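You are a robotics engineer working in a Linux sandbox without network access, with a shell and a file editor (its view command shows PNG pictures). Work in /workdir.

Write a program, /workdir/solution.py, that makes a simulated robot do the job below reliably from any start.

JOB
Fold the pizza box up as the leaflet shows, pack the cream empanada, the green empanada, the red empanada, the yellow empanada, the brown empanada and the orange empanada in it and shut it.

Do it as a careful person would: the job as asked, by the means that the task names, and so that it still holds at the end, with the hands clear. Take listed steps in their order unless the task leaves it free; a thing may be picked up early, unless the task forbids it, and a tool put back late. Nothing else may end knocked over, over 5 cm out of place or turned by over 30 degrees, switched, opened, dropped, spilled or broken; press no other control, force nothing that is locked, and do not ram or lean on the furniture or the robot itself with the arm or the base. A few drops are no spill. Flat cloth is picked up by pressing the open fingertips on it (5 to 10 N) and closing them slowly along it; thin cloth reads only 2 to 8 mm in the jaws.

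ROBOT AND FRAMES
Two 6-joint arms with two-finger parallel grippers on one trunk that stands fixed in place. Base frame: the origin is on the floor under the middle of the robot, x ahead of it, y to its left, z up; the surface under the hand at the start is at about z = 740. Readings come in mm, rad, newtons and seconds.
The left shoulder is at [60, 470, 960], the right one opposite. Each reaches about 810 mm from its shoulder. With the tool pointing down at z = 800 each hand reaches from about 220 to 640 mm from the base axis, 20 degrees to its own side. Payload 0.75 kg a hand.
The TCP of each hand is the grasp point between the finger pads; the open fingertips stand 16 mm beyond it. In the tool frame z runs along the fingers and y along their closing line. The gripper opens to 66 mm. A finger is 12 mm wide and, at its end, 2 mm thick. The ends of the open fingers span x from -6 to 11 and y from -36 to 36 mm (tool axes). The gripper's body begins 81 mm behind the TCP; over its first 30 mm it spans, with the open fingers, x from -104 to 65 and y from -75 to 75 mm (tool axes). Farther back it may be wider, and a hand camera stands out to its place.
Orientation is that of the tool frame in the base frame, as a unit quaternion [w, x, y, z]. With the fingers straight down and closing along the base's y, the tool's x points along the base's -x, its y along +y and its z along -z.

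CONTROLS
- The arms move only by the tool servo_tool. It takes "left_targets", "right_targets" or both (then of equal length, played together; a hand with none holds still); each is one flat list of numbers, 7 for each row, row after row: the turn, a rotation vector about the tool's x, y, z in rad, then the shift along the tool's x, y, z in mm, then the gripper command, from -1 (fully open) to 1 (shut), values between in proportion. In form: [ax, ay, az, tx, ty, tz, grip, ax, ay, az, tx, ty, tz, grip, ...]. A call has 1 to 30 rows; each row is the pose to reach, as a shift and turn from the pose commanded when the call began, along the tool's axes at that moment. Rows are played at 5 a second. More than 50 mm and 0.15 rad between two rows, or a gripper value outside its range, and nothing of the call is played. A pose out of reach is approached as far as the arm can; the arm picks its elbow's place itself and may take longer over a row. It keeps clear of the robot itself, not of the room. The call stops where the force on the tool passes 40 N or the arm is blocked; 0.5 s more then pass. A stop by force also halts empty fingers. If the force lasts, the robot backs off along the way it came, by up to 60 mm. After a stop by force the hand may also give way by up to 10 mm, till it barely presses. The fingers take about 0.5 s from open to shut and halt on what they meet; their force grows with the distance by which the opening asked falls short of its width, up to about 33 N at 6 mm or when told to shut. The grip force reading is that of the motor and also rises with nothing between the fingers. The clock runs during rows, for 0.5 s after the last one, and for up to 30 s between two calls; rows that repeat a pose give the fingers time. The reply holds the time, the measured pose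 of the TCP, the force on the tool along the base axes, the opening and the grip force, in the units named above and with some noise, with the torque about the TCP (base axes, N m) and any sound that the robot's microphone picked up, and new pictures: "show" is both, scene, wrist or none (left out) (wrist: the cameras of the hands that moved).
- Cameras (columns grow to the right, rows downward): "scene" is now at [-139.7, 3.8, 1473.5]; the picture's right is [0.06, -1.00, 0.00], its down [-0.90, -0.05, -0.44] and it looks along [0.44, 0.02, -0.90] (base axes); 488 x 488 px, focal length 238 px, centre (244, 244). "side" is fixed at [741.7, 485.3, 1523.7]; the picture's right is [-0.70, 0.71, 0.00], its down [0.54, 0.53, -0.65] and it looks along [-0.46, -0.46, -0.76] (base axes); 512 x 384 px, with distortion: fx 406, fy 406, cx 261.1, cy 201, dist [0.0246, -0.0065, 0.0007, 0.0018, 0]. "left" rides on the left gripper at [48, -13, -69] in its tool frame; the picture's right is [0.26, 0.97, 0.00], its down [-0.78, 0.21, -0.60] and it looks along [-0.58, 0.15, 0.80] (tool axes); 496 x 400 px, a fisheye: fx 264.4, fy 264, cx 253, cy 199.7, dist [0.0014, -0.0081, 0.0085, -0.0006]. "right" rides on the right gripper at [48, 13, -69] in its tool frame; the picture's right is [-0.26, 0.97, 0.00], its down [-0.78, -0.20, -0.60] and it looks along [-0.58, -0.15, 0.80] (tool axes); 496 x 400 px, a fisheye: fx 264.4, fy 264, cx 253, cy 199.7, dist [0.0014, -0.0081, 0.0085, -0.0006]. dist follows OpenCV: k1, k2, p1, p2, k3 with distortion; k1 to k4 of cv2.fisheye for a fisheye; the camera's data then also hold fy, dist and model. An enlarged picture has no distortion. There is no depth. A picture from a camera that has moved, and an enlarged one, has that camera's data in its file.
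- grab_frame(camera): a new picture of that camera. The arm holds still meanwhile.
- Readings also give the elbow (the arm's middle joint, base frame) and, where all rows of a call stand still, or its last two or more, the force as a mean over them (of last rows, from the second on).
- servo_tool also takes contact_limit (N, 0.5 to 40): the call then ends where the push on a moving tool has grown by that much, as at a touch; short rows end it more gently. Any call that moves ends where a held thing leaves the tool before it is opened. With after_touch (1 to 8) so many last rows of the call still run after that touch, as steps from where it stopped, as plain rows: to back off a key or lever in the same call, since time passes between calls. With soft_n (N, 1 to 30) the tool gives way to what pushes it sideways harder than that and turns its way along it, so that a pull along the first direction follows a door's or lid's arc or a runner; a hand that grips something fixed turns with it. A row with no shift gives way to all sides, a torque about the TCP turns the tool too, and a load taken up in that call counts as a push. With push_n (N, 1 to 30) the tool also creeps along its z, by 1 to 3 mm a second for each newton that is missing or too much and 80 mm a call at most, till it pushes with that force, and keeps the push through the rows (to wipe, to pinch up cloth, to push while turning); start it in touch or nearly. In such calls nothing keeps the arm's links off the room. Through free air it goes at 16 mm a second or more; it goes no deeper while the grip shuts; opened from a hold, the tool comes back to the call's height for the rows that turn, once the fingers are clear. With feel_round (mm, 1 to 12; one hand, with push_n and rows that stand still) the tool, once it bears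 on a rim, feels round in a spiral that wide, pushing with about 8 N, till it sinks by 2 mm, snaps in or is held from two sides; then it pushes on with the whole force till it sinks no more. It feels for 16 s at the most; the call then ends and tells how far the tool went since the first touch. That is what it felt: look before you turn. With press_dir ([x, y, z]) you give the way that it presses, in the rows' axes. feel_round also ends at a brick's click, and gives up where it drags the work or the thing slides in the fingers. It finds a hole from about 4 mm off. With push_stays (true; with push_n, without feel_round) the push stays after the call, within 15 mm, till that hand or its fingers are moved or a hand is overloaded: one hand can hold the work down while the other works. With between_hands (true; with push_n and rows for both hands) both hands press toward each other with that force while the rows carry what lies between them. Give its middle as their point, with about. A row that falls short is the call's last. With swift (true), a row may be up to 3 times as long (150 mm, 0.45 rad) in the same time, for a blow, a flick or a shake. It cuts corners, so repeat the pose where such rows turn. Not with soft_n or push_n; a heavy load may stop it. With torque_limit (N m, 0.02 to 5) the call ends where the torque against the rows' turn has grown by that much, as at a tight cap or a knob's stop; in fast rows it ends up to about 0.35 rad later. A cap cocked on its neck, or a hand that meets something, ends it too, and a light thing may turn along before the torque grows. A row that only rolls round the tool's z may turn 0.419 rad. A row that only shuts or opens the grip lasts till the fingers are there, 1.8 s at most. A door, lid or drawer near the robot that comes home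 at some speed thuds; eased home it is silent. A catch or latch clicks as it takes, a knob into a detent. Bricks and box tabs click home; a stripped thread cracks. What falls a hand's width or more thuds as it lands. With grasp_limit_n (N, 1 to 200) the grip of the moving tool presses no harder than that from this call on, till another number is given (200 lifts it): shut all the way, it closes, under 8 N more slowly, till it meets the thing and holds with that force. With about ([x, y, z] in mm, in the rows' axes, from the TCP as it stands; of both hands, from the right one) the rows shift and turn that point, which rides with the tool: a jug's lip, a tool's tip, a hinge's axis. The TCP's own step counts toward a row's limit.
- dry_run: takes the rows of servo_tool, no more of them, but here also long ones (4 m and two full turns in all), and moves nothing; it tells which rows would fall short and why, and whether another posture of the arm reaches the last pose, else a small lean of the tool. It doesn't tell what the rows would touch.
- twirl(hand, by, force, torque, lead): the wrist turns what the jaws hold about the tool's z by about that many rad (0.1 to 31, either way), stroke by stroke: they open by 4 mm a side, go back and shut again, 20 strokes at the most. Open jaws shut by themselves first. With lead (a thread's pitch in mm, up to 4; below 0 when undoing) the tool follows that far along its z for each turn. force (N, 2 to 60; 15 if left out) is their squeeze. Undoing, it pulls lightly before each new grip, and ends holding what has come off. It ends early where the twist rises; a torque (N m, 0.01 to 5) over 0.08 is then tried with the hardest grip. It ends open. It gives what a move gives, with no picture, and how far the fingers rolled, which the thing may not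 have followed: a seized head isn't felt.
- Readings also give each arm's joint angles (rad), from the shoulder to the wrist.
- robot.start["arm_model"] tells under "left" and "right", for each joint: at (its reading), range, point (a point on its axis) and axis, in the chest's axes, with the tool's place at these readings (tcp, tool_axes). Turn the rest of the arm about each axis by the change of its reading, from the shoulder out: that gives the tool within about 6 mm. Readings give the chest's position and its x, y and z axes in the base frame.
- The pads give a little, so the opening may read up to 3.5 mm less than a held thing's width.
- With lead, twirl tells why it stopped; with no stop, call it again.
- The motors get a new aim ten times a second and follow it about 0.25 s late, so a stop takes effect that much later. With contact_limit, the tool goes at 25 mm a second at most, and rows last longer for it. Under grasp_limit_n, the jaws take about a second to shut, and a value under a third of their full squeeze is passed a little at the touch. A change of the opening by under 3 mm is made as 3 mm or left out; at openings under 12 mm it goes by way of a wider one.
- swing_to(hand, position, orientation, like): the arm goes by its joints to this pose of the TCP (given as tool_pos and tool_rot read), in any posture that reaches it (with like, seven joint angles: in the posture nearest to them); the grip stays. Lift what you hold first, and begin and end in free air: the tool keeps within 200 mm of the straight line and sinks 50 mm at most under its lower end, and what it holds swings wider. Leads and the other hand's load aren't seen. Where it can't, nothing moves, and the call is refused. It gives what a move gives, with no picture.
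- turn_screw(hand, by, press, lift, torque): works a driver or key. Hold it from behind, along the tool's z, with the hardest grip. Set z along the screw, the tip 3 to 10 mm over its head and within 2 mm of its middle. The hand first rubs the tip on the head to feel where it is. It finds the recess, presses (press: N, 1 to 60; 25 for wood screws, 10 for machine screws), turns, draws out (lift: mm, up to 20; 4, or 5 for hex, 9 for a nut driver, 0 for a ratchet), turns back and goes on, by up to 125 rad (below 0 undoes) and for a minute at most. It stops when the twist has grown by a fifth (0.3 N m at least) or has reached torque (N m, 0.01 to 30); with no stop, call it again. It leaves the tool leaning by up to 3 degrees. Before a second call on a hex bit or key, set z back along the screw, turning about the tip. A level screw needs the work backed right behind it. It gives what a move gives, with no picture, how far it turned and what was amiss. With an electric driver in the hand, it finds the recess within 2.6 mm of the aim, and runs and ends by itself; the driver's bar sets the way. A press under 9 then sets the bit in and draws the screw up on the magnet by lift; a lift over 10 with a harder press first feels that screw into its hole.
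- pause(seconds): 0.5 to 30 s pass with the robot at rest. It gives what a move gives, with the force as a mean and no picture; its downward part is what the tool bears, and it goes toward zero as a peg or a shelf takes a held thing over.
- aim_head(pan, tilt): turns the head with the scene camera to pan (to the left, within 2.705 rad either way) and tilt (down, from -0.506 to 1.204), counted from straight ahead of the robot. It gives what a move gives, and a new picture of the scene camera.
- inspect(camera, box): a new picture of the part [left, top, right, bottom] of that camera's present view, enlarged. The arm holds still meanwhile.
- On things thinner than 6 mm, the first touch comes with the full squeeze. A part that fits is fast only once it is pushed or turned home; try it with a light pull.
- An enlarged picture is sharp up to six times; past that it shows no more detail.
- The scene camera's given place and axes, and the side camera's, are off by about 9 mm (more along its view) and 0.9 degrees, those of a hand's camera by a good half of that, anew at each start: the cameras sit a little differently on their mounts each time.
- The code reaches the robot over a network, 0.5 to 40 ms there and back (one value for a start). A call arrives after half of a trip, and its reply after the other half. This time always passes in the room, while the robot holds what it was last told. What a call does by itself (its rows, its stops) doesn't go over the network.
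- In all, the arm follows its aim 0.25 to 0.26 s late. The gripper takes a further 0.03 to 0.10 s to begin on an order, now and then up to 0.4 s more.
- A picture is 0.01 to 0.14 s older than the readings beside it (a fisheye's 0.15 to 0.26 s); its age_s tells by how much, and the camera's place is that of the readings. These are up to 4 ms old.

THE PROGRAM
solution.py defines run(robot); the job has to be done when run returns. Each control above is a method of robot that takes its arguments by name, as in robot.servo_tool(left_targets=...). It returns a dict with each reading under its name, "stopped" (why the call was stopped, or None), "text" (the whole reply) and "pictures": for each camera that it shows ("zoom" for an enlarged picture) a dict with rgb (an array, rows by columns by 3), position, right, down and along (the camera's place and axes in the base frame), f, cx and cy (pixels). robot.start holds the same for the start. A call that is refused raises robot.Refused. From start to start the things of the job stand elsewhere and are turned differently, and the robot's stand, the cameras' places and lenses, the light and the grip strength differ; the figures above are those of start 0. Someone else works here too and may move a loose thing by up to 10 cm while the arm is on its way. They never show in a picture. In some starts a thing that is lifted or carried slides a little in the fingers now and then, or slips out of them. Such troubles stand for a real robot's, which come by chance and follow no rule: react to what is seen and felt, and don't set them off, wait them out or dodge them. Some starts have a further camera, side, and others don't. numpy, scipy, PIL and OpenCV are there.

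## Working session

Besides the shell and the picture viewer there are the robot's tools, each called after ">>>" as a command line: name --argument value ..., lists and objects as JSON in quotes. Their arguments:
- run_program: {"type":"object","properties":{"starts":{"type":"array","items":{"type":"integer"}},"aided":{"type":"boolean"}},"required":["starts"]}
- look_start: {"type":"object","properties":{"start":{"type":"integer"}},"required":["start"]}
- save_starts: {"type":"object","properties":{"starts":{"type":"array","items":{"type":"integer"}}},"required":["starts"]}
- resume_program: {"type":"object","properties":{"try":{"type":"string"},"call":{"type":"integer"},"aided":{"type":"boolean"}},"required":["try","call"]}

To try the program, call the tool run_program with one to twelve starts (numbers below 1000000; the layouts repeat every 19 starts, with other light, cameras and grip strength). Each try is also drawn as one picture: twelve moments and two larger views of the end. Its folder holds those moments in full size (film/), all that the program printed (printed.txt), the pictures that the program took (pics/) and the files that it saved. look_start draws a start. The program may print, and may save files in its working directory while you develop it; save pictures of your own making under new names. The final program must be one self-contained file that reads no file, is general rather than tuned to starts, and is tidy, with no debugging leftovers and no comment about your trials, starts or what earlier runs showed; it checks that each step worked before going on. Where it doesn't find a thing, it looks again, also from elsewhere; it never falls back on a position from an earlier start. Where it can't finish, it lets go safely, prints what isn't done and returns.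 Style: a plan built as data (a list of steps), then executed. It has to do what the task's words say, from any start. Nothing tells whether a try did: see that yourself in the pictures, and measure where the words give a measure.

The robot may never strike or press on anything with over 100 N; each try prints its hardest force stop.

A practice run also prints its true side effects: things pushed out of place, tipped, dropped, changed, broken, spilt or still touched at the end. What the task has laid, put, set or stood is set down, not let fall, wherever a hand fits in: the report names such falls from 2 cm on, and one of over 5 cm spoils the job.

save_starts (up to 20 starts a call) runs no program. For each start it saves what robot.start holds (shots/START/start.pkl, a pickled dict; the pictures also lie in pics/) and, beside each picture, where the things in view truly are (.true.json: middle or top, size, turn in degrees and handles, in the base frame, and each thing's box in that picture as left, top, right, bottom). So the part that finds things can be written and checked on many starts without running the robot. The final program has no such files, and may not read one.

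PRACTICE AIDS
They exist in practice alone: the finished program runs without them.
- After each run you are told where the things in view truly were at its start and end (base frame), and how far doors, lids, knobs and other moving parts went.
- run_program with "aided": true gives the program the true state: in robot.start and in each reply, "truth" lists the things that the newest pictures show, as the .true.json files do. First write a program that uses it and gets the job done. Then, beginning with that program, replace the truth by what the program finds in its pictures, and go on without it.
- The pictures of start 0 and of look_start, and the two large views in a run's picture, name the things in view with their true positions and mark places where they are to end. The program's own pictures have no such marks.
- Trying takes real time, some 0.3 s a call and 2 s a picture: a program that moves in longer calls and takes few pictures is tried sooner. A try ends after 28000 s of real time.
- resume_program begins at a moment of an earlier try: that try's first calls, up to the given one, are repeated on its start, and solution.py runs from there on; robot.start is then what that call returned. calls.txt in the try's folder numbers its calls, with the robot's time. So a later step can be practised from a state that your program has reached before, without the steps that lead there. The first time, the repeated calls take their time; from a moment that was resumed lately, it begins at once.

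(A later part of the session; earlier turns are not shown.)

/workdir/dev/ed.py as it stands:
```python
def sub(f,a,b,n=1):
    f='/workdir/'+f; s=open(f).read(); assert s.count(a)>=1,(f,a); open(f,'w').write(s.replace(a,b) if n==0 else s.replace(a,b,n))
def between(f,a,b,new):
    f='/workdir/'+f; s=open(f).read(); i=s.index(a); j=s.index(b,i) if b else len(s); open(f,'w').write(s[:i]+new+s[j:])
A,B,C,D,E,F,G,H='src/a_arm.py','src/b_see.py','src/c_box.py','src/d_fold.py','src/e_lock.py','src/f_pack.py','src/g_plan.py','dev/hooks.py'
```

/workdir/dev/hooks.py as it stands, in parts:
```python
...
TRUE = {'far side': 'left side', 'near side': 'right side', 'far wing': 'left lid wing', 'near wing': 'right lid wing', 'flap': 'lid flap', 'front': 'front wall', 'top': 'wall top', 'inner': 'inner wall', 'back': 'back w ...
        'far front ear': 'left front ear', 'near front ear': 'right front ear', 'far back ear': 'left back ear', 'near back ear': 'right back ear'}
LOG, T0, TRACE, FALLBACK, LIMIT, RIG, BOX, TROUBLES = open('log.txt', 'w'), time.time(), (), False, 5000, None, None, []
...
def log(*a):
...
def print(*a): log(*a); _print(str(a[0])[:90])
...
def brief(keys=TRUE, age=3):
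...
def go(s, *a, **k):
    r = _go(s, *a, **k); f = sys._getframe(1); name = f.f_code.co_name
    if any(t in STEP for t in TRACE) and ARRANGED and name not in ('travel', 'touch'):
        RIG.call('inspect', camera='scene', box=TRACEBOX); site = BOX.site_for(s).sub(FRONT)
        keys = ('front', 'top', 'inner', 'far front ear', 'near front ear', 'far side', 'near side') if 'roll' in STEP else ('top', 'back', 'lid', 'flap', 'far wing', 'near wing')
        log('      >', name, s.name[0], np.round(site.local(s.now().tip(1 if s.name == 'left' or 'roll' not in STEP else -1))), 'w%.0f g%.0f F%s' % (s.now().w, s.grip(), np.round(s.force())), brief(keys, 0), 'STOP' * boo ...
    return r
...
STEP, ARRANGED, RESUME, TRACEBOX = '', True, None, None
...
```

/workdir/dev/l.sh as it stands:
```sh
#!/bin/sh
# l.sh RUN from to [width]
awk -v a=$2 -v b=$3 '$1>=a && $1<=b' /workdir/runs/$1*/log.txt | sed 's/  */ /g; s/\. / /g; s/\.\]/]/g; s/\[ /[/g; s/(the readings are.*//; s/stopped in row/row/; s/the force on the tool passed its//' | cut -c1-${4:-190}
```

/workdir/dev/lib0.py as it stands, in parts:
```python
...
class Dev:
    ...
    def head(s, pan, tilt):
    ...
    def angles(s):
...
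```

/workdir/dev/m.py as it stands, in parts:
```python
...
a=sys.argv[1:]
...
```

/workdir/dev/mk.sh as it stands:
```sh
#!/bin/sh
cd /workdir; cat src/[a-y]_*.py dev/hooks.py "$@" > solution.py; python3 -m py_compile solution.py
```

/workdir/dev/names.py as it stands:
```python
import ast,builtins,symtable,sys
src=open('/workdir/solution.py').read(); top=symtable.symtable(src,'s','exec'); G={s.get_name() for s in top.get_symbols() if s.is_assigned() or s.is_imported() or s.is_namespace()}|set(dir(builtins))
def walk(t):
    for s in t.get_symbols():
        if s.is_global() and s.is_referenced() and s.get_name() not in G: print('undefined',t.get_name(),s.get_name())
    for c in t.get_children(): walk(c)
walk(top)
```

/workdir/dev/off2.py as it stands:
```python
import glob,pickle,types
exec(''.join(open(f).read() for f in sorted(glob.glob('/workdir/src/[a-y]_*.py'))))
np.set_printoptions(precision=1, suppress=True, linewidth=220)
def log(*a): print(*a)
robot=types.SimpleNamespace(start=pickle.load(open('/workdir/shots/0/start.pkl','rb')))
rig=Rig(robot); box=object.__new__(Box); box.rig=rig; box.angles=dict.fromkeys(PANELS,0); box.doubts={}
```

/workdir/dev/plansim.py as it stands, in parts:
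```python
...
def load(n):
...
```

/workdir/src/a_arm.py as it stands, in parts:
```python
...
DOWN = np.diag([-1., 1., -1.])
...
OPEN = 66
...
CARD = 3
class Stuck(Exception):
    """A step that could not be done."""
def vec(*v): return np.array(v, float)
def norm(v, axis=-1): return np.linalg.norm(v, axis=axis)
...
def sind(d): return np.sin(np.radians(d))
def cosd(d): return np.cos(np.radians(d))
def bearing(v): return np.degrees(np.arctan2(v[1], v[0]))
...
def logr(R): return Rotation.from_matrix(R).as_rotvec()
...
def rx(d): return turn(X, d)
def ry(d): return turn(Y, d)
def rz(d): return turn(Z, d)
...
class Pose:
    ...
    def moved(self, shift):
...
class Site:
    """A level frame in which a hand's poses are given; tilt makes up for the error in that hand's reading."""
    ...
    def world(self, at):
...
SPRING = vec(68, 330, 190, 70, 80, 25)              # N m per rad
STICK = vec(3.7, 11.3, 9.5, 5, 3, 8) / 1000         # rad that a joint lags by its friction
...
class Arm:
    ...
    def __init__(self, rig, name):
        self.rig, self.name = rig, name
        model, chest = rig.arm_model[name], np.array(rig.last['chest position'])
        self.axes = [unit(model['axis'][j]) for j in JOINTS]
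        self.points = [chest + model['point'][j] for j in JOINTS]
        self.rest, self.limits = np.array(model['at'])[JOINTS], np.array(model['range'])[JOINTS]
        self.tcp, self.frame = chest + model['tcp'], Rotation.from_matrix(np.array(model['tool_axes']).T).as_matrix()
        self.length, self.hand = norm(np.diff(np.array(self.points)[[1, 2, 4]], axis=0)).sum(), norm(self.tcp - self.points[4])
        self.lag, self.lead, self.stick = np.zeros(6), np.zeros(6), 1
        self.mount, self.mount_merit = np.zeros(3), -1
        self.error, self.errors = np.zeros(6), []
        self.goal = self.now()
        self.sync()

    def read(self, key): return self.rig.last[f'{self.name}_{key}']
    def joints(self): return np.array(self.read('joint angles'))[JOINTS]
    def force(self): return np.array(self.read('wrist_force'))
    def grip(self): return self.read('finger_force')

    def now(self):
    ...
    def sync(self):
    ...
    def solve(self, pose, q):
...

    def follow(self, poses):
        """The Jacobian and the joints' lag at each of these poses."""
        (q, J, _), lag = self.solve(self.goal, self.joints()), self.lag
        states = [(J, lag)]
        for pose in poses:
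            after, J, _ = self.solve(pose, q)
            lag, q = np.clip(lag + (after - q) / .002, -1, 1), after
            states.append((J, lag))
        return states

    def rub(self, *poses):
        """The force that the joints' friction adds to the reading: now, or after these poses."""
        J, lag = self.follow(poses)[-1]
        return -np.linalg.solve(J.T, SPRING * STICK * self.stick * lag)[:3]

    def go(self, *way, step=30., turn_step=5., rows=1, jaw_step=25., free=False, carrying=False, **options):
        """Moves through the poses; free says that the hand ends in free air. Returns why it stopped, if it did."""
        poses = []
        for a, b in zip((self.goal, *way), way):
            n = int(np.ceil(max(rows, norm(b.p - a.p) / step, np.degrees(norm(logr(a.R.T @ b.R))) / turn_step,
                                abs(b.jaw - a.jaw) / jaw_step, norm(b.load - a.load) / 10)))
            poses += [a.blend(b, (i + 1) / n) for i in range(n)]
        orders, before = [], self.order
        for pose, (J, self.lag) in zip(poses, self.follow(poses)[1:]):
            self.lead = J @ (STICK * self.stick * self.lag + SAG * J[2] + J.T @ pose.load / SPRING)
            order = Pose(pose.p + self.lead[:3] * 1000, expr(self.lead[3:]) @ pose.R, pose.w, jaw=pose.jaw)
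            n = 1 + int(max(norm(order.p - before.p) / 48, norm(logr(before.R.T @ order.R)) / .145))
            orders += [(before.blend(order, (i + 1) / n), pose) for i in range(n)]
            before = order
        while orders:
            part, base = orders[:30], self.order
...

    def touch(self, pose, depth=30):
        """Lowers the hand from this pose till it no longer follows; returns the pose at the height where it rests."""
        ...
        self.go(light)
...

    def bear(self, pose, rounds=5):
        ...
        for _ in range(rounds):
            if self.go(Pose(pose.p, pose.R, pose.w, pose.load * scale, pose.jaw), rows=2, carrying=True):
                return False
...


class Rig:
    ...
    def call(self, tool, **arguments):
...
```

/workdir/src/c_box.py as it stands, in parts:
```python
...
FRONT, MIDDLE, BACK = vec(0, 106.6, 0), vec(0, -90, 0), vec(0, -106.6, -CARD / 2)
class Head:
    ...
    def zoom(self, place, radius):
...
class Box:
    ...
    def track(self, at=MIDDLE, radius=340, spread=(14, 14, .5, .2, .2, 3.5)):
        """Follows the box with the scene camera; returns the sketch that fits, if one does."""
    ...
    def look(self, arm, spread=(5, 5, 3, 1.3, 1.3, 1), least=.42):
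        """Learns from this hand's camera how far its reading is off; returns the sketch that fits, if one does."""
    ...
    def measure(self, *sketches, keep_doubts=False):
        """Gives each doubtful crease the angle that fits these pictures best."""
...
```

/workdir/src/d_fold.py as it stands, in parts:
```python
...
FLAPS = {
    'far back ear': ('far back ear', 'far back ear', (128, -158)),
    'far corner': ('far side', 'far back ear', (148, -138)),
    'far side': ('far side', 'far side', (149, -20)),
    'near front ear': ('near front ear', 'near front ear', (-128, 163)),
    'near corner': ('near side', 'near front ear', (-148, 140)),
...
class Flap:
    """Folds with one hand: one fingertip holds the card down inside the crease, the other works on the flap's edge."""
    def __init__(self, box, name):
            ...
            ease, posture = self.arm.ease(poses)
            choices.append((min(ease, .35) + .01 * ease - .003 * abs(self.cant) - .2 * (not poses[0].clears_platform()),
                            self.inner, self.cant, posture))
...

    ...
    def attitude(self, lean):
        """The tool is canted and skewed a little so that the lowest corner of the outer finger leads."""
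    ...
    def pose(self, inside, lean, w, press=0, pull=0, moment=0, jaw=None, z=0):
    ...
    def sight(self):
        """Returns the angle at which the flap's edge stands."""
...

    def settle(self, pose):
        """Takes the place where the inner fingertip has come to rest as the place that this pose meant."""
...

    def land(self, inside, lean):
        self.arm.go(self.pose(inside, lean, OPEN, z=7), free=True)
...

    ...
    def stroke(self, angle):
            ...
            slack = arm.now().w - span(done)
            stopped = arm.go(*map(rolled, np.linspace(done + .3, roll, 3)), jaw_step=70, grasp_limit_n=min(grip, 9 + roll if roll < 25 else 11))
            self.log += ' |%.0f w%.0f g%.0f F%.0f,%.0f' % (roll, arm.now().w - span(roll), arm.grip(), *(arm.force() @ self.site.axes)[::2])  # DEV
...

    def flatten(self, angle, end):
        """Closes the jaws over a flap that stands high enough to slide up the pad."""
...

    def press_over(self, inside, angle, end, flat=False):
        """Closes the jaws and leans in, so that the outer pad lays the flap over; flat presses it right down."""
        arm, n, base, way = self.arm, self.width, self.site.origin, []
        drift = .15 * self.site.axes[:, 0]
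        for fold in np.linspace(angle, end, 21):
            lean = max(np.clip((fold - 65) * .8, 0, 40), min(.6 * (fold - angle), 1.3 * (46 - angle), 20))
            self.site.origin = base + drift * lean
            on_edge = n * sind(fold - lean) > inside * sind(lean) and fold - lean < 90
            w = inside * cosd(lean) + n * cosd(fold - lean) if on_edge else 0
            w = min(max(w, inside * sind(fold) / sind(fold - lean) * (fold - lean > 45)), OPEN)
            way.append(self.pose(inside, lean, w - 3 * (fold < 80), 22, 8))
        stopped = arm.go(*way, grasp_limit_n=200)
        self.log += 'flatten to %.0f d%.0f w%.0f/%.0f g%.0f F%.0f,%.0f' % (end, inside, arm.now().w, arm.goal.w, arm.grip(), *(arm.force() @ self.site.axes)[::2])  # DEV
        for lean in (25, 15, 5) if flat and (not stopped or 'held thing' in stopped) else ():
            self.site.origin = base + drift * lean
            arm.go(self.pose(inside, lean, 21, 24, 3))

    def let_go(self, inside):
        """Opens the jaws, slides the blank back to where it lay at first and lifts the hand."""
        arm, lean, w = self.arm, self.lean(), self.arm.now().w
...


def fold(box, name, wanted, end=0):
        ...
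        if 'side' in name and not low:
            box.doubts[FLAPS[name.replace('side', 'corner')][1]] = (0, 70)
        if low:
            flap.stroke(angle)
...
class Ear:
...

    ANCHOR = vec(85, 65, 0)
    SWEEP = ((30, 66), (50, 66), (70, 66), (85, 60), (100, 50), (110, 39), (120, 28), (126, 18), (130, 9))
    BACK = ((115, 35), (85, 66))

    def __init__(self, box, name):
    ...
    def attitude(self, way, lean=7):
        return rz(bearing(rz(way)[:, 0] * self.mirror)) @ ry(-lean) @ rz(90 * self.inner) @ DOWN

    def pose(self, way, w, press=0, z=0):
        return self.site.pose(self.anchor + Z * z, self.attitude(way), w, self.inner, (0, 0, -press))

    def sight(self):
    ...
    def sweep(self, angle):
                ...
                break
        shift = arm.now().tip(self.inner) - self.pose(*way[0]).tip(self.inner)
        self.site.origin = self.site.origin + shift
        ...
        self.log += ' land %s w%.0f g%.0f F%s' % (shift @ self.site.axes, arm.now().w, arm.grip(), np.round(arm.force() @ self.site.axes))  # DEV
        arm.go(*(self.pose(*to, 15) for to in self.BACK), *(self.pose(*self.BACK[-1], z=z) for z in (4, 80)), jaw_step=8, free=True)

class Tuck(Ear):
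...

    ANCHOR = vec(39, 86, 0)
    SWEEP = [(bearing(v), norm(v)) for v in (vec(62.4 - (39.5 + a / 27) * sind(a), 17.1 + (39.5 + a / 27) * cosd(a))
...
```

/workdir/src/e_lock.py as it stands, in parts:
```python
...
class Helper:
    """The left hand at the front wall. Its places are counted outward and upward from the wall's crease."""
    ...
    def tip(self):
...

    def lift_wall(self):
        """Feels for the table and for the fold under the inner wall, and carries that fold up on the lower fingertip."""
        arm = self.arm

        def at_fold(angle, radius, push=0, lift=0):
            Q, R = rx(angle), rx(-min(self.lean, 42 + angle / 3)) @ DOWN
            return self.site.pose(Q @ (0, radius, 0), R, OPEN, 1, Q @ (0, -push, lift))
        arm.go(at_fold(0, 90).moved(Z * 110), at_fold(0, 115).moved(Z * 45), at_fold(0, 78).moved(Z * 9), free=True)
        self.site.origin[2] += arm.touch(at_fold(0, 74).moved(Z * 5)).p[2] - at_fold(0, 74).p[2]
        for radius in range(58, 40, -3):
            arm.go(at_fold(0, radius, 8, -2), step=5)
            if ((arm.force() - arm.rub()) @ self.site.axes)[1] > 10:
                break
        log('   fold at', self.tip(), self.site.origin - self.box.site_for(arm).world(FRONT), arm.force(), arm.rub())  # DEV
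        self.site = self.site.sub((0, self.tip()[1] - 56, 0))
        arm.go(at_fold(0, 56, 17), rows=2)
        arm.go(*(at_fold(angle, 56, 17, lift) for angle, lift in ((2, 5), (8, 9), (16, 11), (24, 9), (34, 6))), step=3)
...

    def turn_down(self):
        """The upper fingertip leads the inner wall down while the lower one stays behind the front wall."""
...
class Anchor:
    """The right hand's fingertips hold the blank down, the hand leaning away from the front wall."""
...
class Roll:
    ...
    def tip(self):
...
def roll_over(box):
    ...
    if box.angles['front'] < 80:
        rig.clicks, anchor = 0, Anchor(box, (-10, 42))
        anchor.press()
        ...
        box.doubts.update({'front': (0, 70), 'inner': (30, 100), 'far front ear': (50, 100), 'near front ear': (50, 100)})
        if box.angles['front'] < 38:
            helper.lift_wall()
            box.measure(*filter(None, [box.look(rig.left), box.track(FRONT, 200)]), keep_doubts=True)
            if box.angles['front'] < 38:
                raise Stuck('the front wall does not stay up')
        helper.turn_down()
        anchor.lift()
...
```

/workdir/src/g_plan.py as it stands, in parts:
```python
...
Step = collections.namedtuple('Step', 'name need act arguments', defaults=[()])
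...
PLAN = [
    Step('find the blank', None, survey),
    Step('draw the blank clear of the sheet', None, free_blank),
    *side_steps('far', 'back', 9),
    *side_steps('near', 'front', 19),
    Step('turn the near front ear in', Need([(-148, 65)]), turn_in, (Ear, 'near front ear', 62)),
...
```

>>> resume_program --try "117_start28" --call 168 --aided true

```text
start 28: the program ran to its end; ended at 262 s after 31 calls; force stops 6, the hardest at 51 N; side effects: none; picture: runs/119_start28/film.png
truly, at the start (base frame, mm): pizza box middle [360.0, -299.0, 741.0], turned -151.0 degrees; empanada middle [499.0, 275.0, 754.0], turned 100.0 degrees; pizza box inside top [361.0, -300.0, 743.0], turned -151.0 degrees; empanada middle [509.0, 177.0, 754.0], turned 90.0 degrees; empanada middle [421.0, 267.0, 754.0], turned 93.0 degrees; empanada middle [431.0, 168.0, 754.0], turned 103.0 degrees; empanada middle [344.0, 259.0, 754.0], turned 101.0 degrees; empanada middle [354.0, 160.0, 754.0], turned 92.0 degrees; pizza box inner wall middle [269.0, -137.0, 741.0], turned to 0.0 degrees (shut 90.0, open 0.0); pizza box wall top middle [283.0, -161.0, 741.0], turned to 0.0 degrees (shut 90.0, open 0.0); pizza box front wall middle [296.0, -185.0, 741.0], turned to -0.0 degrees (shut 90.0, open 0.0); pizza box left front ear middle [405.0, -122.0, 741.0], turned to -0.0 degrees (shut 90.0, open 0.0); pizza box right front ear middle [186.0, -245.0, 741.0], turned to -0.0 degrees (shut 90.0, open 0.0); pizza box left side middle [470.0, -237.0, 741.0], turned to 0.0 degrees (shut 90.0, open 0.0); pizza box right side middle [251.0, -360.0, 741.0], turned to 0.0 degrees (shut 90.0, open 0.0); baking sheet middle [428.0, 218.0, 744.0], turned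 96.0 degrees
truly, at the end (base frame, mm): pizza box middle [321.0, -324.0, 742.0], turned -142.0 degrees; empanada middle [499.0, 275.0, 754.0], turned 100.0 degrees; pizza box inside top [322.0, -325.0, 743.0], turned -142.0 degrees; empanada middle [509.0, 177.0, 754.0], turned 90.0 degrees; empanada middle [421.0, 267.0, 754.0], turned 93.0 degrees; empanada middle [431.0, 168.0, 754.0], turned 103.0 degrees; empanada middle [344.0, 259.0, 754.0], turned 101.0 degrees; empanada middle [354.0, 160.0, 754.0], turned 92.0 degrees; pizza box right lid wing middle [389.0, -600.0, 742.0], turned to 0.1 degrees (shut 90.0, open 0.0); pizza box right back ear middle [302.0, -504.0, 742.0], turned to 0.3 degrees (shut 90.0, open 0.0); baking sheet middle [428.0, 218.0, 744.0], turned 96.0 degrees; pizza box lid middle [479.0, -526.0, 741.0], turned to 0.0 degrees (shut 90.0, open 0.0); pizza box back wall middle [402.0, -427.0, 741.0], turned to -0.0 degrees (shut 90.0, open 0.0); pizza box right side middle [222.0, -401.0, 742.0], turned to 0.0 degrees (shut 90.0, open 0.0); pizza box lid flap middle [553.0, -622.0, 742.0], turned to 0.0 degrees (shut 90.0, open 0.0); right succulent trough middle [535.0, 635.0, 798.0], turned -90.0 degrees
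truly, parts that move: pizza box inner wall turns from 90 (shut) to 0 (open) degrees: 0 at the start, 0 to 0.6 on the way, 0.5 at the end; pizza box wall top turns from 90 (shut) to 0 (open) degrees: 0 at the start, 0 to 0.7 on the way, 0.4 at the end; pizza box front wall turns from 90 (shut) to 0 (open) degrees: -0 at the start, -0 to 0.9 on the way, 0 at the end; pizza box left front ear turns from 90 (shut) to 0 (open) degrees: -0 at the start, -0.9 to -0 on the way, -0.8 at the end; pizza box right front ear turns from 90 (shut) to 0 (open) degrees: -0 at the start, -0 to -0 on the way, -0 at the end; pizza box left side turns from 90 (shut) to 0 (open) degrees: 0 at the start, -0.1 to 122.1 on the way, 64.2 at the end; pizza box right side turns from 90 (shut) to 0 (open) degrees: 0 at the start, 0 to 0.1 on the way, 0 at the end; pizza box right lid wing turns from 90 (shut) to 0 (open) degrees: 0 at the start, 0 to 0.1 on the way, 0.1 at the end
0 troubles
```

```bash
cd /workdir; sh dev/l.sh 119 0 999 150 | grep -v -E "track|look"
```

```text
168 STEP x sim 233 real 320 [337 -314 40 t0] fs=64 fbe=12
178 inner -1 cant 9
180 0 fold 62 lean 0/-1 w52/56 g0 F [9 -1 18] M [0.2 0.5 -0 ] tip [-37 -0 1] [334 -316 40 t0] fs=73
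185 4 fold 81 lean 13/11 w49/50 g0 F [5 0 20] M [0.1 0.5 0.1] tip [-40 2 1] [334 -316 40 t0] fs=88
189 7 fold 95 lean 24/23 w46/46 g1 F [-3 2 28] M [0.1 0.9 0.3] tip [-42 4 1] [334 -316 40 t0] fs=100
191 8 fold 100 lean 28/27 w44/44 g2 F [-6 4 31] M [0.2 1 0.3] tip [-43 5 1] [334 -316 40 t0] fs=105
192 ! row 1 (right hand):  limit at 51 N 
193 9 fold 104 lean 31/29 w44/43 g2 F [-0 0 4] M [0.1 0.1 0 ] tip [-44 6 2] [334 -316 40 t0] fs=106
199 END sim 262 real 365 [321 -324 38 t0] fs=64 fbe=12
```

```bash
cd /workdir; python3 dev/m.py 119 2 480 189-191; cat > dev/t.py <<'E'
exec(open('dev/off2.py').read())
box.site=Site(vec(334,-316,743),rz(40)); box.angles['far side']=64
f=Flap(box,'far side'); q=f.posture; a=rig.right
for lean in (0,13,24,28,31,40):
    q0=q; q,J,ok=a.solve(f.pose(34,lean,46),q); print(lean,np.round(q,2).tolist(), np.round(np.linalg.solve(J.T,SPRING*STICK*np.sign(q-q0))[:3]@f.site.axes), 'k',np.round(1/np.diag(J@np.diag(1/SPRING)@J.T)[:3]/1000,1))
print(np.round(a.points),a.hand)
E
python3 dev/t.py
```

```text
/workdir/runs/119_start28 2
0 [0.4, 0.57, 1.85, 0.23, 0.76, 1.26] [-17.   4.   8.] k [0.5 0.4 1.4]
13 [0.36, 0.48, 2.04, 0.51, 0.49, 0.93] [-16.   4.   8.] k [0.5 0.5 1.4]
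24 [0.32, 0.44, 2.19, 1.13, 0.34, 0.26] [-16.   6.   7.] k [0.6 0.5 1.4]
28 [0.31, 0.44, 2.24, 1.45, 0.34, -0.08] [-15.   7.   8.] k [0.6 0.4 1.3]
31 [0.29, 0.44, 2.27, 1.68, 0.36, -0.32] [ -4.   2. -17.] k [0.6 0.4 1.3]
40 [0.25, 0.46, 2.37, 2.14, 0.52, -0.84] [ -4.   3. -16.] k [0.6 0.5 1.2]
[[  60. -470.  912.]
 [  60. -470.  960.]
 [ 160. -260. 1159.]
 [ 246.  -80. 1148.]
 [ 288.   10. 1142.]
 [ 287.    8. 1037.]] 199.75732777547856
```

View /workdir/tmp/m.png

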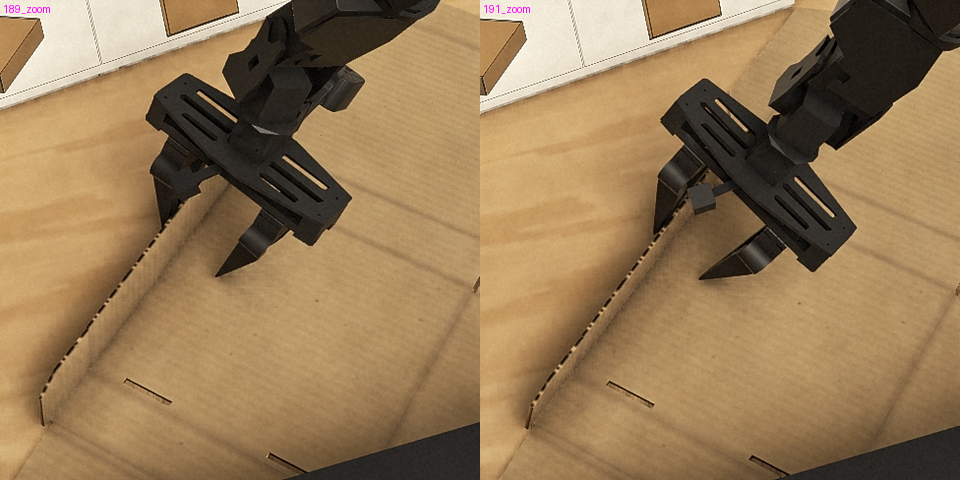

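```bash
cd /workdir; cat > tmp/e.py <<'E'
exec(open('dev/ed.py').read())
between(A,"    def follow(self, poses):","    def go(self",'''    def follow(self, poses):
        """The Jacobian, the joints' lag and their longest step at each of these poses."""
        (q, J, _), lag = self.solve(self.goal, self.joints()), self.lag
        states = [(J, lag, 0)]
        for pose in poses:
            after, J, _ = self.solve(pose, q)
            lag, stride, q = np.clip(lag + (after - q) / .002, -1, 1), np.abs(after - q).max(), after
            states.append((J, lag, stride))
        return states

    def rub(self, *poses):
        """The force that the joints' friction adds to the reading: now, or after these poses."""
        J, lag, _ = self.follow(poses)[-1]
        return -np.linalg.solve(J.T, SPRING * STICK * self.stick * lag)[:3]

''')
sub(A,"for pose, (J, self.lag) in zip","for pose, (J, self.lag, stride) in zip")
sub(A,"norm(logr(before.R.T @ order.R)) / .145))","norm(logr(before.R.T @ order.R)) / .145,\n                            min(stride / .12, 4) * pose.load.any()))")
between(D,"    def press_over(","    def let_go(self, inside)",'''    def press_over(self, inside, angle, end, flat=False):
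        """Closes the jaws and leans in, so that the outer pad lays the flap over; flat presses it right down."""
        arm, n, way = self.arm, self.width, []
        for fold in np.linspace(angle, end, 20):
            lean = max(np.clip((fold - 65) * .8, 0, 40), min(.6 * (fold - angle), 1.3 * (46 - angle), 20))
            on_edge = n * sind(fold - lean) > inside * sind(lean) and fold - lean < 90
            w = inside * cosd(lean) + n * cosd(fold - lean) if on_edge else 0
            w = min(max(w, inside * sind(fold) / sind(fold - lean) * (fold - lean > 45)), OPEN)
            way.append((inside, lean, w - 3 * (fold < 80), 22, 8))
        for first_row in range(0, 20, 4):
            if arm.go(*(self.pose(*to) for to in way[first_row:first_row + 4]), grasp_limit_n=200):
                return
            self.log += ' %.0f,%.0f' % (*(arm.force() @ self.site.axes)[::2],)  # DEV
            self.settle(arm.goal)
        self.log = 'flatten to %.0f d%.0f w%.0f/%.0f g%.0f F' % (end, inside, arm.now().w, arm.goal.w, arm.grip()) + self.log  # DEV
        for lean in (25, 15, 5) * flat:
            arm.go(self.pose(inside, lean, 21, 24, 3))

''')
sub(D,"min(ease, .35) + .01 * ease","min(ease, .45) + .01 * ease")
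sub(D,"""            box.doubts[FLAPS[name.replace('side', 'corner')][1]] = (0, 70)
""","""            box.doubts.update({name.replace('side', ear): (-20, 40) for ear in ('front ear', 'back ear')})
""")
E
python3 tmp/e.py; cat > dev/x1.py <<'E'
RESUME=('117_start28',168); FALLBACK=True
_lg = Flap.let_go
def peek(s):
    BOX.head.zoom(s.site.world((-30, 0, 20)), 130); log('   w%.0f g%.0f' % (s.arm.now().w, s.arm.grip()), s.arm.force(), brief(['far side', 'far front ear', 'far back ear'], 0))
def let_go(s, inside):
    peek(s)
    if HOLD: RIG.call('pause', seconds=HOLD); peek(s)
    _lg(s, inside)
Flap.let_go = let_go
def act(box):
    global HOLD
    f = Flap(box, 'far side'); a = f.sight(); log(f.inner, f.cant)
    for HOLD in (0, 12, 0):
        f.flatten(a, 165); box.doubts['far side'] = (50, 110); a = f.sight(); log(f.log, a, brief())
PLAN[:] = [Step('x', None, act)]
E
sh dev/mk.sh dev/x1.py; python3 dev/names.py
```

```text
undefined let_go HOLD
```

>>> resume_program --try "117_start28" --call 168 --aided true

```text
start 28: the program ran to its end; ended at 328 s after 58 calls; force stops 0; side effects: none; picture: runs/120_start28/film.png
truly, at the start (base frame, mm): pizza box middle [360.0, -299.0, 741.0], turned -151.0 degrees; empanada middle [499.0, 275.0, 754.0], turned 100.0 degrees; pizza box inside top [361.0, -300.0, 743.0], turned -151.0 degrees; empanada middle [509.0, 177.0, 754.0], turned 90.0 degrees; empanada middle [421.0, 267.0, 754.0], turned 93.0 degrees; empanada middle [431.0, 168.0, 754.0], turned 103.0 degrees; empanada middle [344.0, 259.0, 754.0], turned 101.0 degrees; empanada middle [354.0, 160.0, 754.0], turned 92.0 degrees; pizza box inner wall middle [269.0, -137.0, 741.0], turned to 0.0 degrees (shut 90.0,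 open 0.0); pizza box wall top middle [283.0, -161.0, 741.0], turned to 0.0 degrees (shut 90.0, open 0.0); pizza box front wall middle [296.0, -185.0, 741.0], turned to -0.0 degrees (shut 90.0, open 0.0); pizza box left front ear middle [405.0, -122.0, 741.0], turned to -0.0 degrees (shut 90.0, open 0.0); pizza box right front ear middle [186.0, -245.0, 741.0], turned to -0.0 degrees (shut 90.0, open 0.0); pizza box left side middle [470.0, -237.0, 741.0], turned to 0.0 degrees (shut 90.0, open 0.0); pizza box right side middle [251.0, -360.0, 741.0], turned to 0.0 degrees (shut 90.0, open 0.0); baking sheet middle [428.0, 218.0, 744.0], turned 96.0 degrees
truly, at the end (base frame, mm): pizza box middle [335.0, -314.0, 742.0], turned -142.0 degrees; empanada middle [499.0, 275.0, 754.0], turned 100.0 degrees; pizza box inside top [336.0, -316.0, 743.0], turned -142.0 degrees; empanada middle [509.0, 177.0, 754.0], turned 90.0 degrees; empanada middle [421.0, 267.0, 754.0], turned 93.0 degrees; empanada middle [431.0, 168.0, 754.0], turned 103.0 degrees; empanada middle [344.0, 259.0, 754.0], turned 101.0 degrees; empanada middle [354.0, 160.0, 754.0], turned 92.0 degrees; pizza box right lid wing middle [403.0, -590.0, 742.0], turned to 0.1 degrees (shut 90.0, open 0.0); pizza box right back ear middle [316.0, -494.0, 742.0], turned to 0.3 degrees (shut 90.0, open 0.0); baking sheet middle [428.0, 218.0, 744.0], turned 96.0 degrees; pizza box lid middle [493.0, -516.0, 741.0], turned to 0.0 degrees (shut 90.0, open 0.0); pizza box back wall middle [415.0, -417.0, 741.0], turned to -0.0 degrees (shut 90.0, open 0.0); pizza box right side middle [236.0, -392.0, 742.0], turned to 0.1 degrees (shut 90.0, open 0.0); right succulent trough middle [535.0, 635.0, 798.0], turned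 -90.0 degrees; pizza box lid flap middle [567.0, -612.0, 742.0], turned to 0.1 degrees (shut 90.0, open 0.0)
truly, parts that move: pizza box inner wall turns from 90 (shut) to 0 (open) degrees: 0 at the start, 0 to 0.5 on the way, 0.5 at the end; pizza box wall top turns from 90 (shut) to 0 (open) degrees: 0 at the start, 0 to 0.4 on the way, 0.4 at the end; pizza box front wall turns from 90 (shut) to 0 (open) degrees: -0 at the start, -0 to 0.9 on the way, 0.3 at the end; pizza box left front ear turns from 90 (shut) to 0 (open) degrees: -0 at the start, -19.8 to -0 on the way, -7.2 at the end; pizza box right front ear turns from 90 (shut) to 0 (open) degrees: -0 at the start, -0 to -0 on the way, -0 at the end; pizza box left side turns from 90 (shut) to 0 (open) degrees: 0 at the start, 0 to 142.6 on the way, 81.4 at the end; pizza box right side turns from 90 (shut) to 0 (open) degrees: 0 at the start, 0 to 0.1 on the way, 0.1 at the end; pizza box left back ear turns from 90 (shut) to 0 (open) degrees: 11.7 at the start, -21 to 11.7 on the way, -2.8 at the end
0 troubles
```

```bash
cd /workdir; sh dev/l.sh 120 0 999 150 | grep -v -E "track|look"
```

```text
168 STEP x sim 233 real 0 [337 -314 40 t0] fs=64 fbe=12
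173 -1 20
182 ! row 4 (right hand): the held thing left the tool; the commanded pose is now the measured one
183 w24 g2 [-0.1 0.1 4.3] [330 -321 40 t0] fs=134
189 measure fs 70/73
189 8,17 7,20 4,26 70.26899657439752 [336 -314 39 t0] fs=73 fbe=4
198 ! row 4 (right hand): the held thing left the tool; the commanded pose is now the measured one
199 w25 g2 [0.8 0.7 3.7] [333 -316 38 t0] fs=138 ffe=-9 fbe=-10
201 w25 g2 [0.1 0.6 2.9] [332 -316 38 t0] fs=137 ffe=-6 fbe=-7
207 measure fs 76/79
207 8,20 4,24 5,26 76.26118463195509 [335 -313 38 t0] fs=79 ffe=-4 fbe=-3
216 ! row 4 (right hand): the held thing left the tool; the commanded pose is now the measured one
217 w23 g2 [0.2 0.4 4 ] [335 -313 38 t0] fs=142 ffe=-20 fbe=-21
223 measure fs 80/81
223 8,18 3,23 6,23 79.9847789330146 [335 -314 38 t0] fs=81 ffe=-7 fbe=-3
226 END sim 328 real 153 [335 -314 38 t0] fs=81 ffe=-7 fbe=-3
```

```bash
cd /workdir; cat > tmp/e.py <<'E'
exec(open('dev/ed.py').read())
sub(A,"free=False, carrying=False, **options):","free=False, slips=3, **options):")
sub(A,'''"""Moves through the poses; free says that the hand ends in free air. Returns why it stopped, if it did."""''','''"""Moves through the poses and returns why it stopped, if it did.

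        free says that the hand ends in free air, slips how often it goes on after the card has left the fingers."""''')
sub(A,"""                self.sync()
                return reply['stopped'] or 'out of reach'
            if reply['stopped'] and (carrying or 'held thing' not in reply['text']):
                return reply['stopped']
""","""                self.sync()
            if slips and 'held thing' in reply['text']:
                return self.go(*(pose for _, pose in orders or part[-1:]), jaw_step=jaw_step, free=free, slips=slips - 1, **options)
            if reply['stopped'] or 'out of reach' in reply['text']:
                return reply['stopped'] or 'out of reach'
""")
sub(A,"rows=2, carrying=True)","rows=2, slips=0)")
sub(F,"carrying=True","slips=0",0)
sub(D,"jaw_step=70, grasp_limit_n=min","jaw_step=70, slips=0, grasp_limit_n=min")
sub(D,"""            arm.go(self.pose(inside, lean, 21, 24, 3))
""","""            arm.go(self.pose(inside, lean, 21, 24, 3))
        self.box.rig.call('pause', seconds=5)
""")
sub(D,"""    ANCHOR = vec(85, 65, 0)
    SWEEP = ((30, 66), (50, 66), (70, 66), (85, 60), (100, 50), (110, 39), (120, 28), (126, 18), (130, 9))
    BACK = ((115, 35), (85, 66))
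""","""    ANCHOR, CANT = vec(73, 66, 0), 15
    SWEEP = ((25, 66), (45, 66), (62, 66), (76, 62), (90, 52), (102, 41), (112, 30), (120, 19), (125, 9))
    BACK = ((108, 35), (80, 66))
""")
sub(D,"""        return rz(bearing(rz(way)[:, 0] * self.mirror)) @ ry(-lean) @ rz(90 * self.inner) @ DOWN

    def pose(self, way, w, press=0, z=0):
        return self.site.pose(self.anchor + Z * z, self.attitude(way), w, self.inner, (0, 0, -press))
""","""        \"\"\"The hand is canted so that the holding finger keeps off the side wall.\"\"\"
        cant = -self.CANT * self.mirror.prod() * lean / 7
        return rz(bearing(rz(way)[:, 0] * self.mirror)) @ ry(-lean) @ rx(cant) @ rz(90 * self.inner) @ DOWN

    def pose(self, way, w, press=0, z=0):
        off_corner = rz(way) @ vec(0, -.5, .13) * self.CANT * self.mirror
        return self.site.pose(self.anchor + off_corner + Z * z, self.attitude(way), w, self.inner, (0, 0, -press))
""")
sub(D,"    ANCHOR = vec(39, 86, 0)","    ANCHOR, CANT = vec(39, 86, 0), 0")
between(E,"    def lift_wall(self):","    def turn_down(self):",'''    def lift_wall(self):
        """Slides the lower fingertip up to the fold under the inner wall and carries that fold up."""
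        def at_fold(angle, radius, push=0, lift=0):
            Q, R = rx(angle), rx(-min(self.lean, 42 + angle / 3)) @ DOWN
            return self.site.pose(Q @ (0, radius, -CARD), R, OPEN, 1, Q @ (0, -push, lift))
        self.arm.go(at_fold(0, 90).moved(Z * 110), at_fold(0, 115).moved(Z * 45), at_fold(0, 80).moved(Z * 9), free=True)
        self.arm.go(at_fold(0, 72), at_fold(0, 54, 12), step=5)
        self.arm.go(*(at_fold(angle, 54, 14, lift) for angle, lift in ((3, 4), (10, 7), (20, 7), (32, 5))), step=4)
        self.arm.go(*(at_fold(angle, 54, push, 3) for angle, push in ((45, 10), (60, 7), (78, 5))), step=6)
        self.arm.go(at_fold(65, 62), at_fold(50, 70), at_fold(40, 110), step=10, free=True)

    def stand_wall(self, out, push):
        self.arm.go(self.pose(85, 70, OPEN), self.pose(72, 14, OPEN), free=True)
        self.arm.go(self.pose(42, 16, OPEN), self.pose(out, 30, OPEN, push), step=5)

''')
sub(E,"Anchor(box, (-10, 42))","Anchor(box, (-20, 5))")
sub(E,"""        if box.angles['front'] < 38:
            helper.lift_wall()
            box.measure(*filter(None, [box.look(rig.left), box.track(FRONT, 200)]), keep_doubts=True)
            if box.angles['front'] < 38:
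                raise Stuck('the front wall does not stay up')
""","""        if box.angles['front'] < 26:
            helper.lift_wall()
            helper = Helper(box)
            if box.angles['front'] < 26:
                raise Stuck('the front wall does not stay up')
""")
E
python3 tmp/e.py; sh dev/l.sh 118_start24 590 644 120 | grep -E "look|track|measure"; sh dev/l.sh 118_start34 345 392 120 | grep -E "look|track|measure|!"
```

```text
592 track 0.63 [326 -235] 4 err [-4.8 -1.3] 0.5
594 look right 0.66 [5.9 -0.9 1.3] [-0.1 -0.2 -0.2]
611 track 0.60 [323 -239] 4 err [-4.7 -1 ] 0.6
613 look left 0.60 [-5 9.4 5.3] [0.5 1.4 -0.5]
642 look left 0.35 WEAK [-5 9.4 5.3] [0.5 1.4 -0.5]
643 track 0.65 [324 -243] 3 err [-5.5 -1.4] 1.3
643 measure front 35/38 inner 64/56 ffe 73/74 nfe 72/74
345 look right 0.53 [10.4 0.9 1.5] [2.1 1.8 -2.8]
345 measure ns 85/86 nfe 2/-10 BAD
347 track 0.61 [399 -206] 12 err [-5.9 2.6] 0.8
349 look right 0.55 [0.9 -1.2 2.1] [2.5 1 -2.6]
352 look right 0.53 [4.8 -0.8 3.9] [1.5 1.3 -3.4]
358 ! row 11 (right hand): the held thing left the tool; the commanded pose is now the measured one
361 track 0.10 WEAK [399 -206] 12 err [33.1 65.6] 24.8
363 look right 0.12 WEAK [4.8 -0.8 3.9] [1.5 1.3 -3.4]
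366 track 0.15 WEAK [399 -206] 12 err [33.1 65.6] 24.8
368 track 0.67 [361 -270] -12 err [-4.9 1.9] 1.1
368 measure nfe 66/? ns 82/?
372 track 0.61 [361 -270] -12 err [-5 1.9] 1.1
374 look right 0.60 [3.8 1.2 2.8] [2.4 1 -3 ]
374 measure nfe 66/67 ns 81/82
382 track 0.27 WEAK [361 -270] -12 err [-71 63.9] 3.1
385 track 0.26 WEAK [361 -270] -12 err [-71 63.9] 3.1
387 track 0.71 [428 -332] -14 err [-4.1 1.9] 0.9
390 track 0.60 [428 -332] -14 err [-4.3 2.1] 0.9
392 look right 0.56 [-0.7 -0.6 2.7] [2.8 0.3 -2.8]
```

```bash
cd /workdir; grep -h " land " runs/118_start{24,34}/log.txt | sed 's/  */ /g' | cut -c1-120; cat > tmp/e.py <<'E'
exec(open('dev/ed.py').read())
between(D,"        shift = arm.now().tip(self.inner) - self.pose(*way[0]).tip(self.inner)","        arm.go(*(self.pose(*to, 15) for to in self.BACK)","""        self.log = 'land'  # DEV
        for part in filter(None, (way[:-7], way[-7:-6], way[-6:-4], way[-4:-2], way[-2:])):
            arm.settle(self.site, self.inner)
            arm.go(*(self.pose(*to, 23) for to in part), jaw_step=4.5, turn_step=4.5)
            self.log += ' %.0f%+.0f' % (arm.force()[2], -arm.rub()[2])  # DEV
        arm.settle(self.site, self.inner)
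""")
between(D,"    def settle(self, pose):","    def land(","""    def settle(self, pose=None):
        self.arm.settle(self.site, self.inner, pose)

""")
sub(D,"self.settle(arm.goal)","self.settle()")
sub(A,"    def touch(self","""    def settle(self, site, finger, pose=None):
        \"\"\"Shifts the site so that the place where this fingertip has come to rest is the place that the pose meant.\"\"\"
        pose = pose or self.goal
        shift = self.now().tip(finger) - pose.tip(finger)
        site.origin, self.goal = site.origin + shift, pose.moved(shift)

    def touch(self""")
sub(H,"keys = ('front', 'top', 'inner', 'far front ear', 'near front ear', 'far side', 'near side') if 'roll' in STEP else","keys = [k for k in TRUE if k in STEP or k == STEP.split()[2] + ' side'] if 'ear in' in STEP else ('front', 'top', 'inner', 'far front ear', 'near front ear', 'far side', 'near side') if 'roll' in STEP else")
sub(H,"s.now().tip(1 if s.name == 'left' or 'roll' not in STEP else -1)","s.now().tip(getattr(f.f_locals.get('self'), 'inner', 1 if s.name == 'left' or 'roll' not in STEP else -1))")
E
python3 tmp/e.py; cat > dev/x1.py <<'E'
RESUME=('118_start24',342); FALLBACK=True; TRACE=('near front ear in','far back ear in')
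def setup(robot): between('turn the near front','crease the inner')
E
sh dev/mk.sh dev/x1.py; python3 dev/names.py
```

```text
373 near front ear 25-10 24-10 23+9 21+9 land [-0.4 0.6 1.1] w10 g7 F[ 0. 3. 21.] => 74
406 near back ear 8+13 11+12 20-14 28-14 land [-0.4 0.6 -0. ] w8 g0 F[ 0. -2. 28.] => 76
425 far back ear 12+7 12+10 25-8 30-8 land [-2.6 -2.1 -0.6] w7 g0 F[-6. -5. 30.] => 68
444 far front ear 21-7 26-7 22+8 24-7 land [-3.4 -2.8 -1.2] w9 g0 F[-5. -4. 24.] => 74
410 near back ear 21-14 24-14 36-14 2-11 land [-4.4 -3.1 -2.7] w10 g6 F[1. 0. 2.] => 75
429 far back ear 18+1 15+9 27-8 26-8 land [-4.1 -1.9 -3.1] w8 g0 F[-7. -1. 26.] => 72
448 far front ear 22-7 28-7 23+8 25-7 land [-3.1 -1.7 -0.6] w8 g0 F[-6. -4. 25.] => 74
```

>>> resume_program --try "118_start24" --call 342 --aided true

```text
start 24: the program ran to its end; ended at 732 s after 191 calls; force stops 1, the hardest at 41 N; side effects: none; picture: runs/121_start24/film.png
truly, at the start (base frame, mm): pizza box middle [477.0, -319.0, 741.0], turned 142.0 degrees; empanada middle [405.0, 211.0, 754.0], turned -143.0 degrees; pizza box inside top [476.0, -320.0, 743.0], turned 142.0 degrees; empanada middle [487.0, 265.0, 754.0], turned -153.0 degrees; empanada middle [447.0, 145.0, 754.0], turned -150.0 degrees; empanada middle [530.0, 199.0, 754.0], turned -140.0 degrees; empanada middle [490.0, 80.0, 754.0], turned -142.0 degrees; empanada middle [572.0, 134.0, 754.0], turned -151.0 degrees; baking sheet middle [488.0, 174.0, 744.0], turned -147.0 degrees; pizza box right side middle [378.0, -241.0, 741.0], turned to 0.0 degrees (shut 90.0, open 0.0); pizza box right front ear middle [459.0, -137.0, 741.0], turned to 0.0 degrees (shut 90.0, open 0.0); pizza box right back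 ear middle [298.0, -344.0, 741.0], turned to 0.0 degrees (shut 90.0, open 0.0); pizza box front wall middle [557.0, -215.0, 741.0], turned to -0.0 degrees (shut 90.0, open 0.0); pizza box wall top middle [574.0, -194.0, 741.0], turned to 0.0 degrees (shut 90.0, open 0.0); pizza box inner wall middle [591.0, -172.0, 741.0], turned to 0.0 degrees (shut 90.0, open 0.0); pizza box back wall middle [397.0, -422.0, 741.0], turned to -0.0 degrees (shut 90.0, open 0.0)
truly, at the end (base frame, mm): pizza box middle [568.0, -549.0, 742.0], turned 91.0 degrees; empanada middle [405.0, 211.0, 754.0], turned -143.0 degrees; pizza box inside top [566.0, -549.0, 743.0], turned 91.0 degrees; empanada middle [487.0, 265.0, 754.0], turned -153.0 degrees; empanada middle [447.0, 145.0, 754.0], turned -150.0 degrees; empanada middle [530.0, 199.0, 754.0], turned -140.0 degrees; empanada middle [490.0, 80.0, 754.0], turned -142.0 degrees; empanada middle [572.0, 134.0, 754.0], turned -151.0 degrees; pizza box left lid wing middle [310.0, -668.0, 742.0], turned to 0.4 degrees (shut 90.0, open 0.0); pizza box lid middle [312.0, -552.0, 742.0], turned to -0.0 degrees (shut 90.0, open 0.0); pizza box left back ear middle [443.0, -639.0, 766.0], turned to 30.9 degrees (shut 90.0, open 0.0); pizza box lid flap middle [191.0, -553.0, 742.0], turned to 0.2 degrees (shut 90.0, open 0.0); pizza box back wall middle [437.0, -550.0, 742.0], turned to 0.0 degrees (shut 90.0, open 0.0); pizza box right back ear middle [454.0, -470.0, 769.0], turned to 68.8 degrees (shut 90.0, open 0.0); pizza box right lid wing middle [307.0, -436.0, 742.0], turned to 0.1 degrees (shut 90.0, open 0.0); pizza box left side middle [569.0, -651.0, 766.0], turned to 87.2 degrees (shut 90.0, open 0.0)
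truly, parts that move: pizza box right side turns from 90 (shut) to 0 (open) degrees: 0 at the start, -0.1 to 150.3 on the way, 82.5 at the end; pizza box right front ear turns from 90 (shut) to 0 (open) degrees: 0 at the start, -33 to 137.6 on the way, 69.7 at the end; pizza box right back ear turns from 90 (shut) to 0 (open) degrees: 0 at the start, -33 to 134.3 on the way, 68.8 at the end; pizza box front wall turns from 90 (shut) to 0 (open) degrees: -0 at the start, -9.2 to 3.1 on the way, 0 at the end; pizza box wall top turns from 90 (shut) to 0 (open) degrees: 0 at the start, 0 to 4.5 on the way, 1.2 at the end; pizza box inner wall turns from 90 (shut) to 0 (open) degrees: 0 at the start, 0 to 3 on the way, 1.2 at the end; pizza box back wall turns from 90 (shut) to 0 (open) degrees: -0 at the start, -7.2 to 7.8 on the way, 0 at the end; pizza box lid flap turns from 90 (shut) to 0 (open) degrees: 0 at the start, 0 to 0.2 on the way, 0.2 at the end
Stopped, because the box is not where it was. Not done: turn the far back ear in; turn the
5 troubles
```

```bash
cd /workdir; sh dev/l.sh 121 0 999 140 | grep -v -E "track|look|measure" | sed 's/ t0//'
```

```text
342 STEP turn the near front ear in sim 492 real 639 [417 -262 -11] fs=87 ns=85 ffe=-16 nfe=-10 fbe=-14 nbe=-14
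355 arranged [369.5 -244.5 -10.6] strain 0.0 crowd 0.0
361 > sweep r [-80 -46 70] w66 g0 F[-2 -3 1] [374 -245 -11] ns=85 nfe=-10 
365 > sweep r [-77 -48 10] w66 g0 F[-2 -3 1] [374 -245 -11] ns=85 nfe=-10 
367 > sweep r [-77 -48 0] w66 g0 F[-2 -3 10] [374 -245 -11] ns=85 nfe=-10 
369 > sweep r [-79 -46 0] w66 g0 F[-1 -1 22] [374 -245 -11] ns=88 nfe=6 
371 > sweep r [-79 -45 1] w66 g0 F[0 2 14] [374 -245 -11] ns=98 nfe=21 
373 > sweep r [-81 -40 5] w57 g11 F[2 4 19] [355 -261 -25 t2] ns=114 front=-9 nfe=22 
375 > sweep r [-79 -38 7] w36 g13 F[6 7 12] [331 -288 -41 t1] ns=96 front=-4 nfe=49 
377 > sweep r [-78 -45 6] w30 g22 F[8 4 10] [319 -299 -46] ns=93 front=-2 nfe=70 
379 > sweep r [-77 -51 87] w66 g0 F[0 -1 -2] [332 -305 -39] ns=88 nfe=43 
383 TROUBLE the box is not where it was
383 STEP turn the near front ear in 1 sim 538 real 716 [332 -305 -39] fs=86 ns=88 ffe=-16 nfe=43 fbe=-14 nbe=26
408 arranged [533.7 -533.8 -38 ] strain 0.0 crowd 0.0
415 > sweep r [-79 -40 75] w66 g0 F[-5 0 0] [534 -536 -39] ns=86 nfe=43 
419 > sweep r [-79 -44 10] w66 g0 F[-4 -1 2] [534 -536 -39] ns=86 nfe=43 
421 > sweep r [-78 -44 -1] w66 g0 F[-1 -1 8] [534 -536 -39] ns=86 nfe=43 
423 > sweep r [-78 -44 -1] w66 g0 F[-2 -1 11] [534 -536 -39] ns=86 nfe=43 
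425 > sweep r [-78 -44 -1] w66 g0 F[-1 0 5] [534 -536 -39] ns=86 nfe=43 
427 > sweep r [-79 -40 -1] w53 g0 F[6 1 12] [534 -536 -39] ns=86 nfe=78 
429 > sweep r [-78 -37 -1] w30 g0 F[7 0 11] [534 -536 -39] ns=86 nfe=109 
431 > sweep r [-77 -35 -1] w8 g0 F[6 0 10] [534 -536 -39] ns=86 nfe=138 
433 > sweep r [-76 -42 78] w66 g0 F[-0 -1 -2] [533 -539 -39] ns=83 nfe=70 
437 near front ear land 5+8 12+7 11+8 10+8 => 69
437 STEP turn the near back ear in sim 605 real 838 [533 -539 -39] fs=86 ns=83 ffe=-16 nfe=70 fbe=-14 nbe=20
437 arranged [532.2 -535.9 -37.8] strain 0.0 crowd 0.0
456 near back ear land 20-9 24-9 24-8 25-9 14+7 => 69
456 STEP turn the far back ear in sim 637 real 888 [533 -538 -39] fs=86 ns=82 ffe=-16 nfe=70 fbe=-14 nbe=69
468 arranged [475.8 -534.3 -38.3] strain 0.0 crowd 0.0
475 > sweep r [82 -167 77] w66 g0 F[-4 1 0] [476 -536 -39] fs=86 fbe=-14 
479 > sweep r [76 -166 7] w66 g0 F[0 0 2] [476 -536 -39] fs=86 fbe=-14 
481 > sweep r [71 -168 -1] w66 g0 F[-2 0 12] [476 -536 -39] fs=86 fbe=-14 
483 > sweep r [69 -170 -1] w65 g0 F[6 -2 11] [474 -535 -39] fs=90 fbe=3 
485 > sweep r [66 -173 -2] w66 g1 F[5 -3 11] [472 -534 -40] fs=96 fbe=23 
487 > sweep r [69 -178 2] w56 g8 F[-3 -2 22] [493 -529 -52 t1] fs=109 back=-7 fbe=24 
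489 > sweep r [68 -190 1] w35 g11 F[-1 -5 18] [557 -548 -83] fs=100 back=-3 fbe=24 
491 > sweep r [65 -196 -1] w8 g0 F[-3 -0 18] [569 -555 -89] fs=90 fbe=67 
493 > sweep r [67 -190 80] w66 g0 F[0 1 -2] [568 -549 -89] fs=87 fbe=31 
499 TROUBLE the box is not where it was
499 STEP turn the far back ear in 1 sim 686 real 970 [568 -549 -89] fs=87 ns=82 ffe=-16 nfe=70 fbe=31 nbe=69
507 arranged [113.5 -185.4 0.9] strain 0.0 crowd 0.0
512 TROUBLE the box is not where it was
512 STEP turn the far back ear in 2 sim 704 real 1000 [568 -549 -89] fs=87 ns=82 ffe=-16 nfe=70 fbe=31 nbe=69
516 arranged [113.5 -169.4 1.4] strain 0.0 crowd 0.0
521 TROUBLE the box is not where it was
521 STEP turn the far back ear in 3 sim 716 real 1015 [568 -549 -89] fs=87 ns=82 ffe=-16 nfe=70 fbe=31 nbe=69
525 arranged [113.8 -170.6 1.3] strain 0.0 crowd 0.0
530 TROUBLE the box is not where it was
530 Stopped, because the box is not where it was Not done: turn the far back ear in; turn the far front ear in; crease the inner wall.
533 END sim 732 real 1036 [568 -549 -89] fs=87 ns=82' ffe=-16' nfe=70' fbe=31 nbe=69
```

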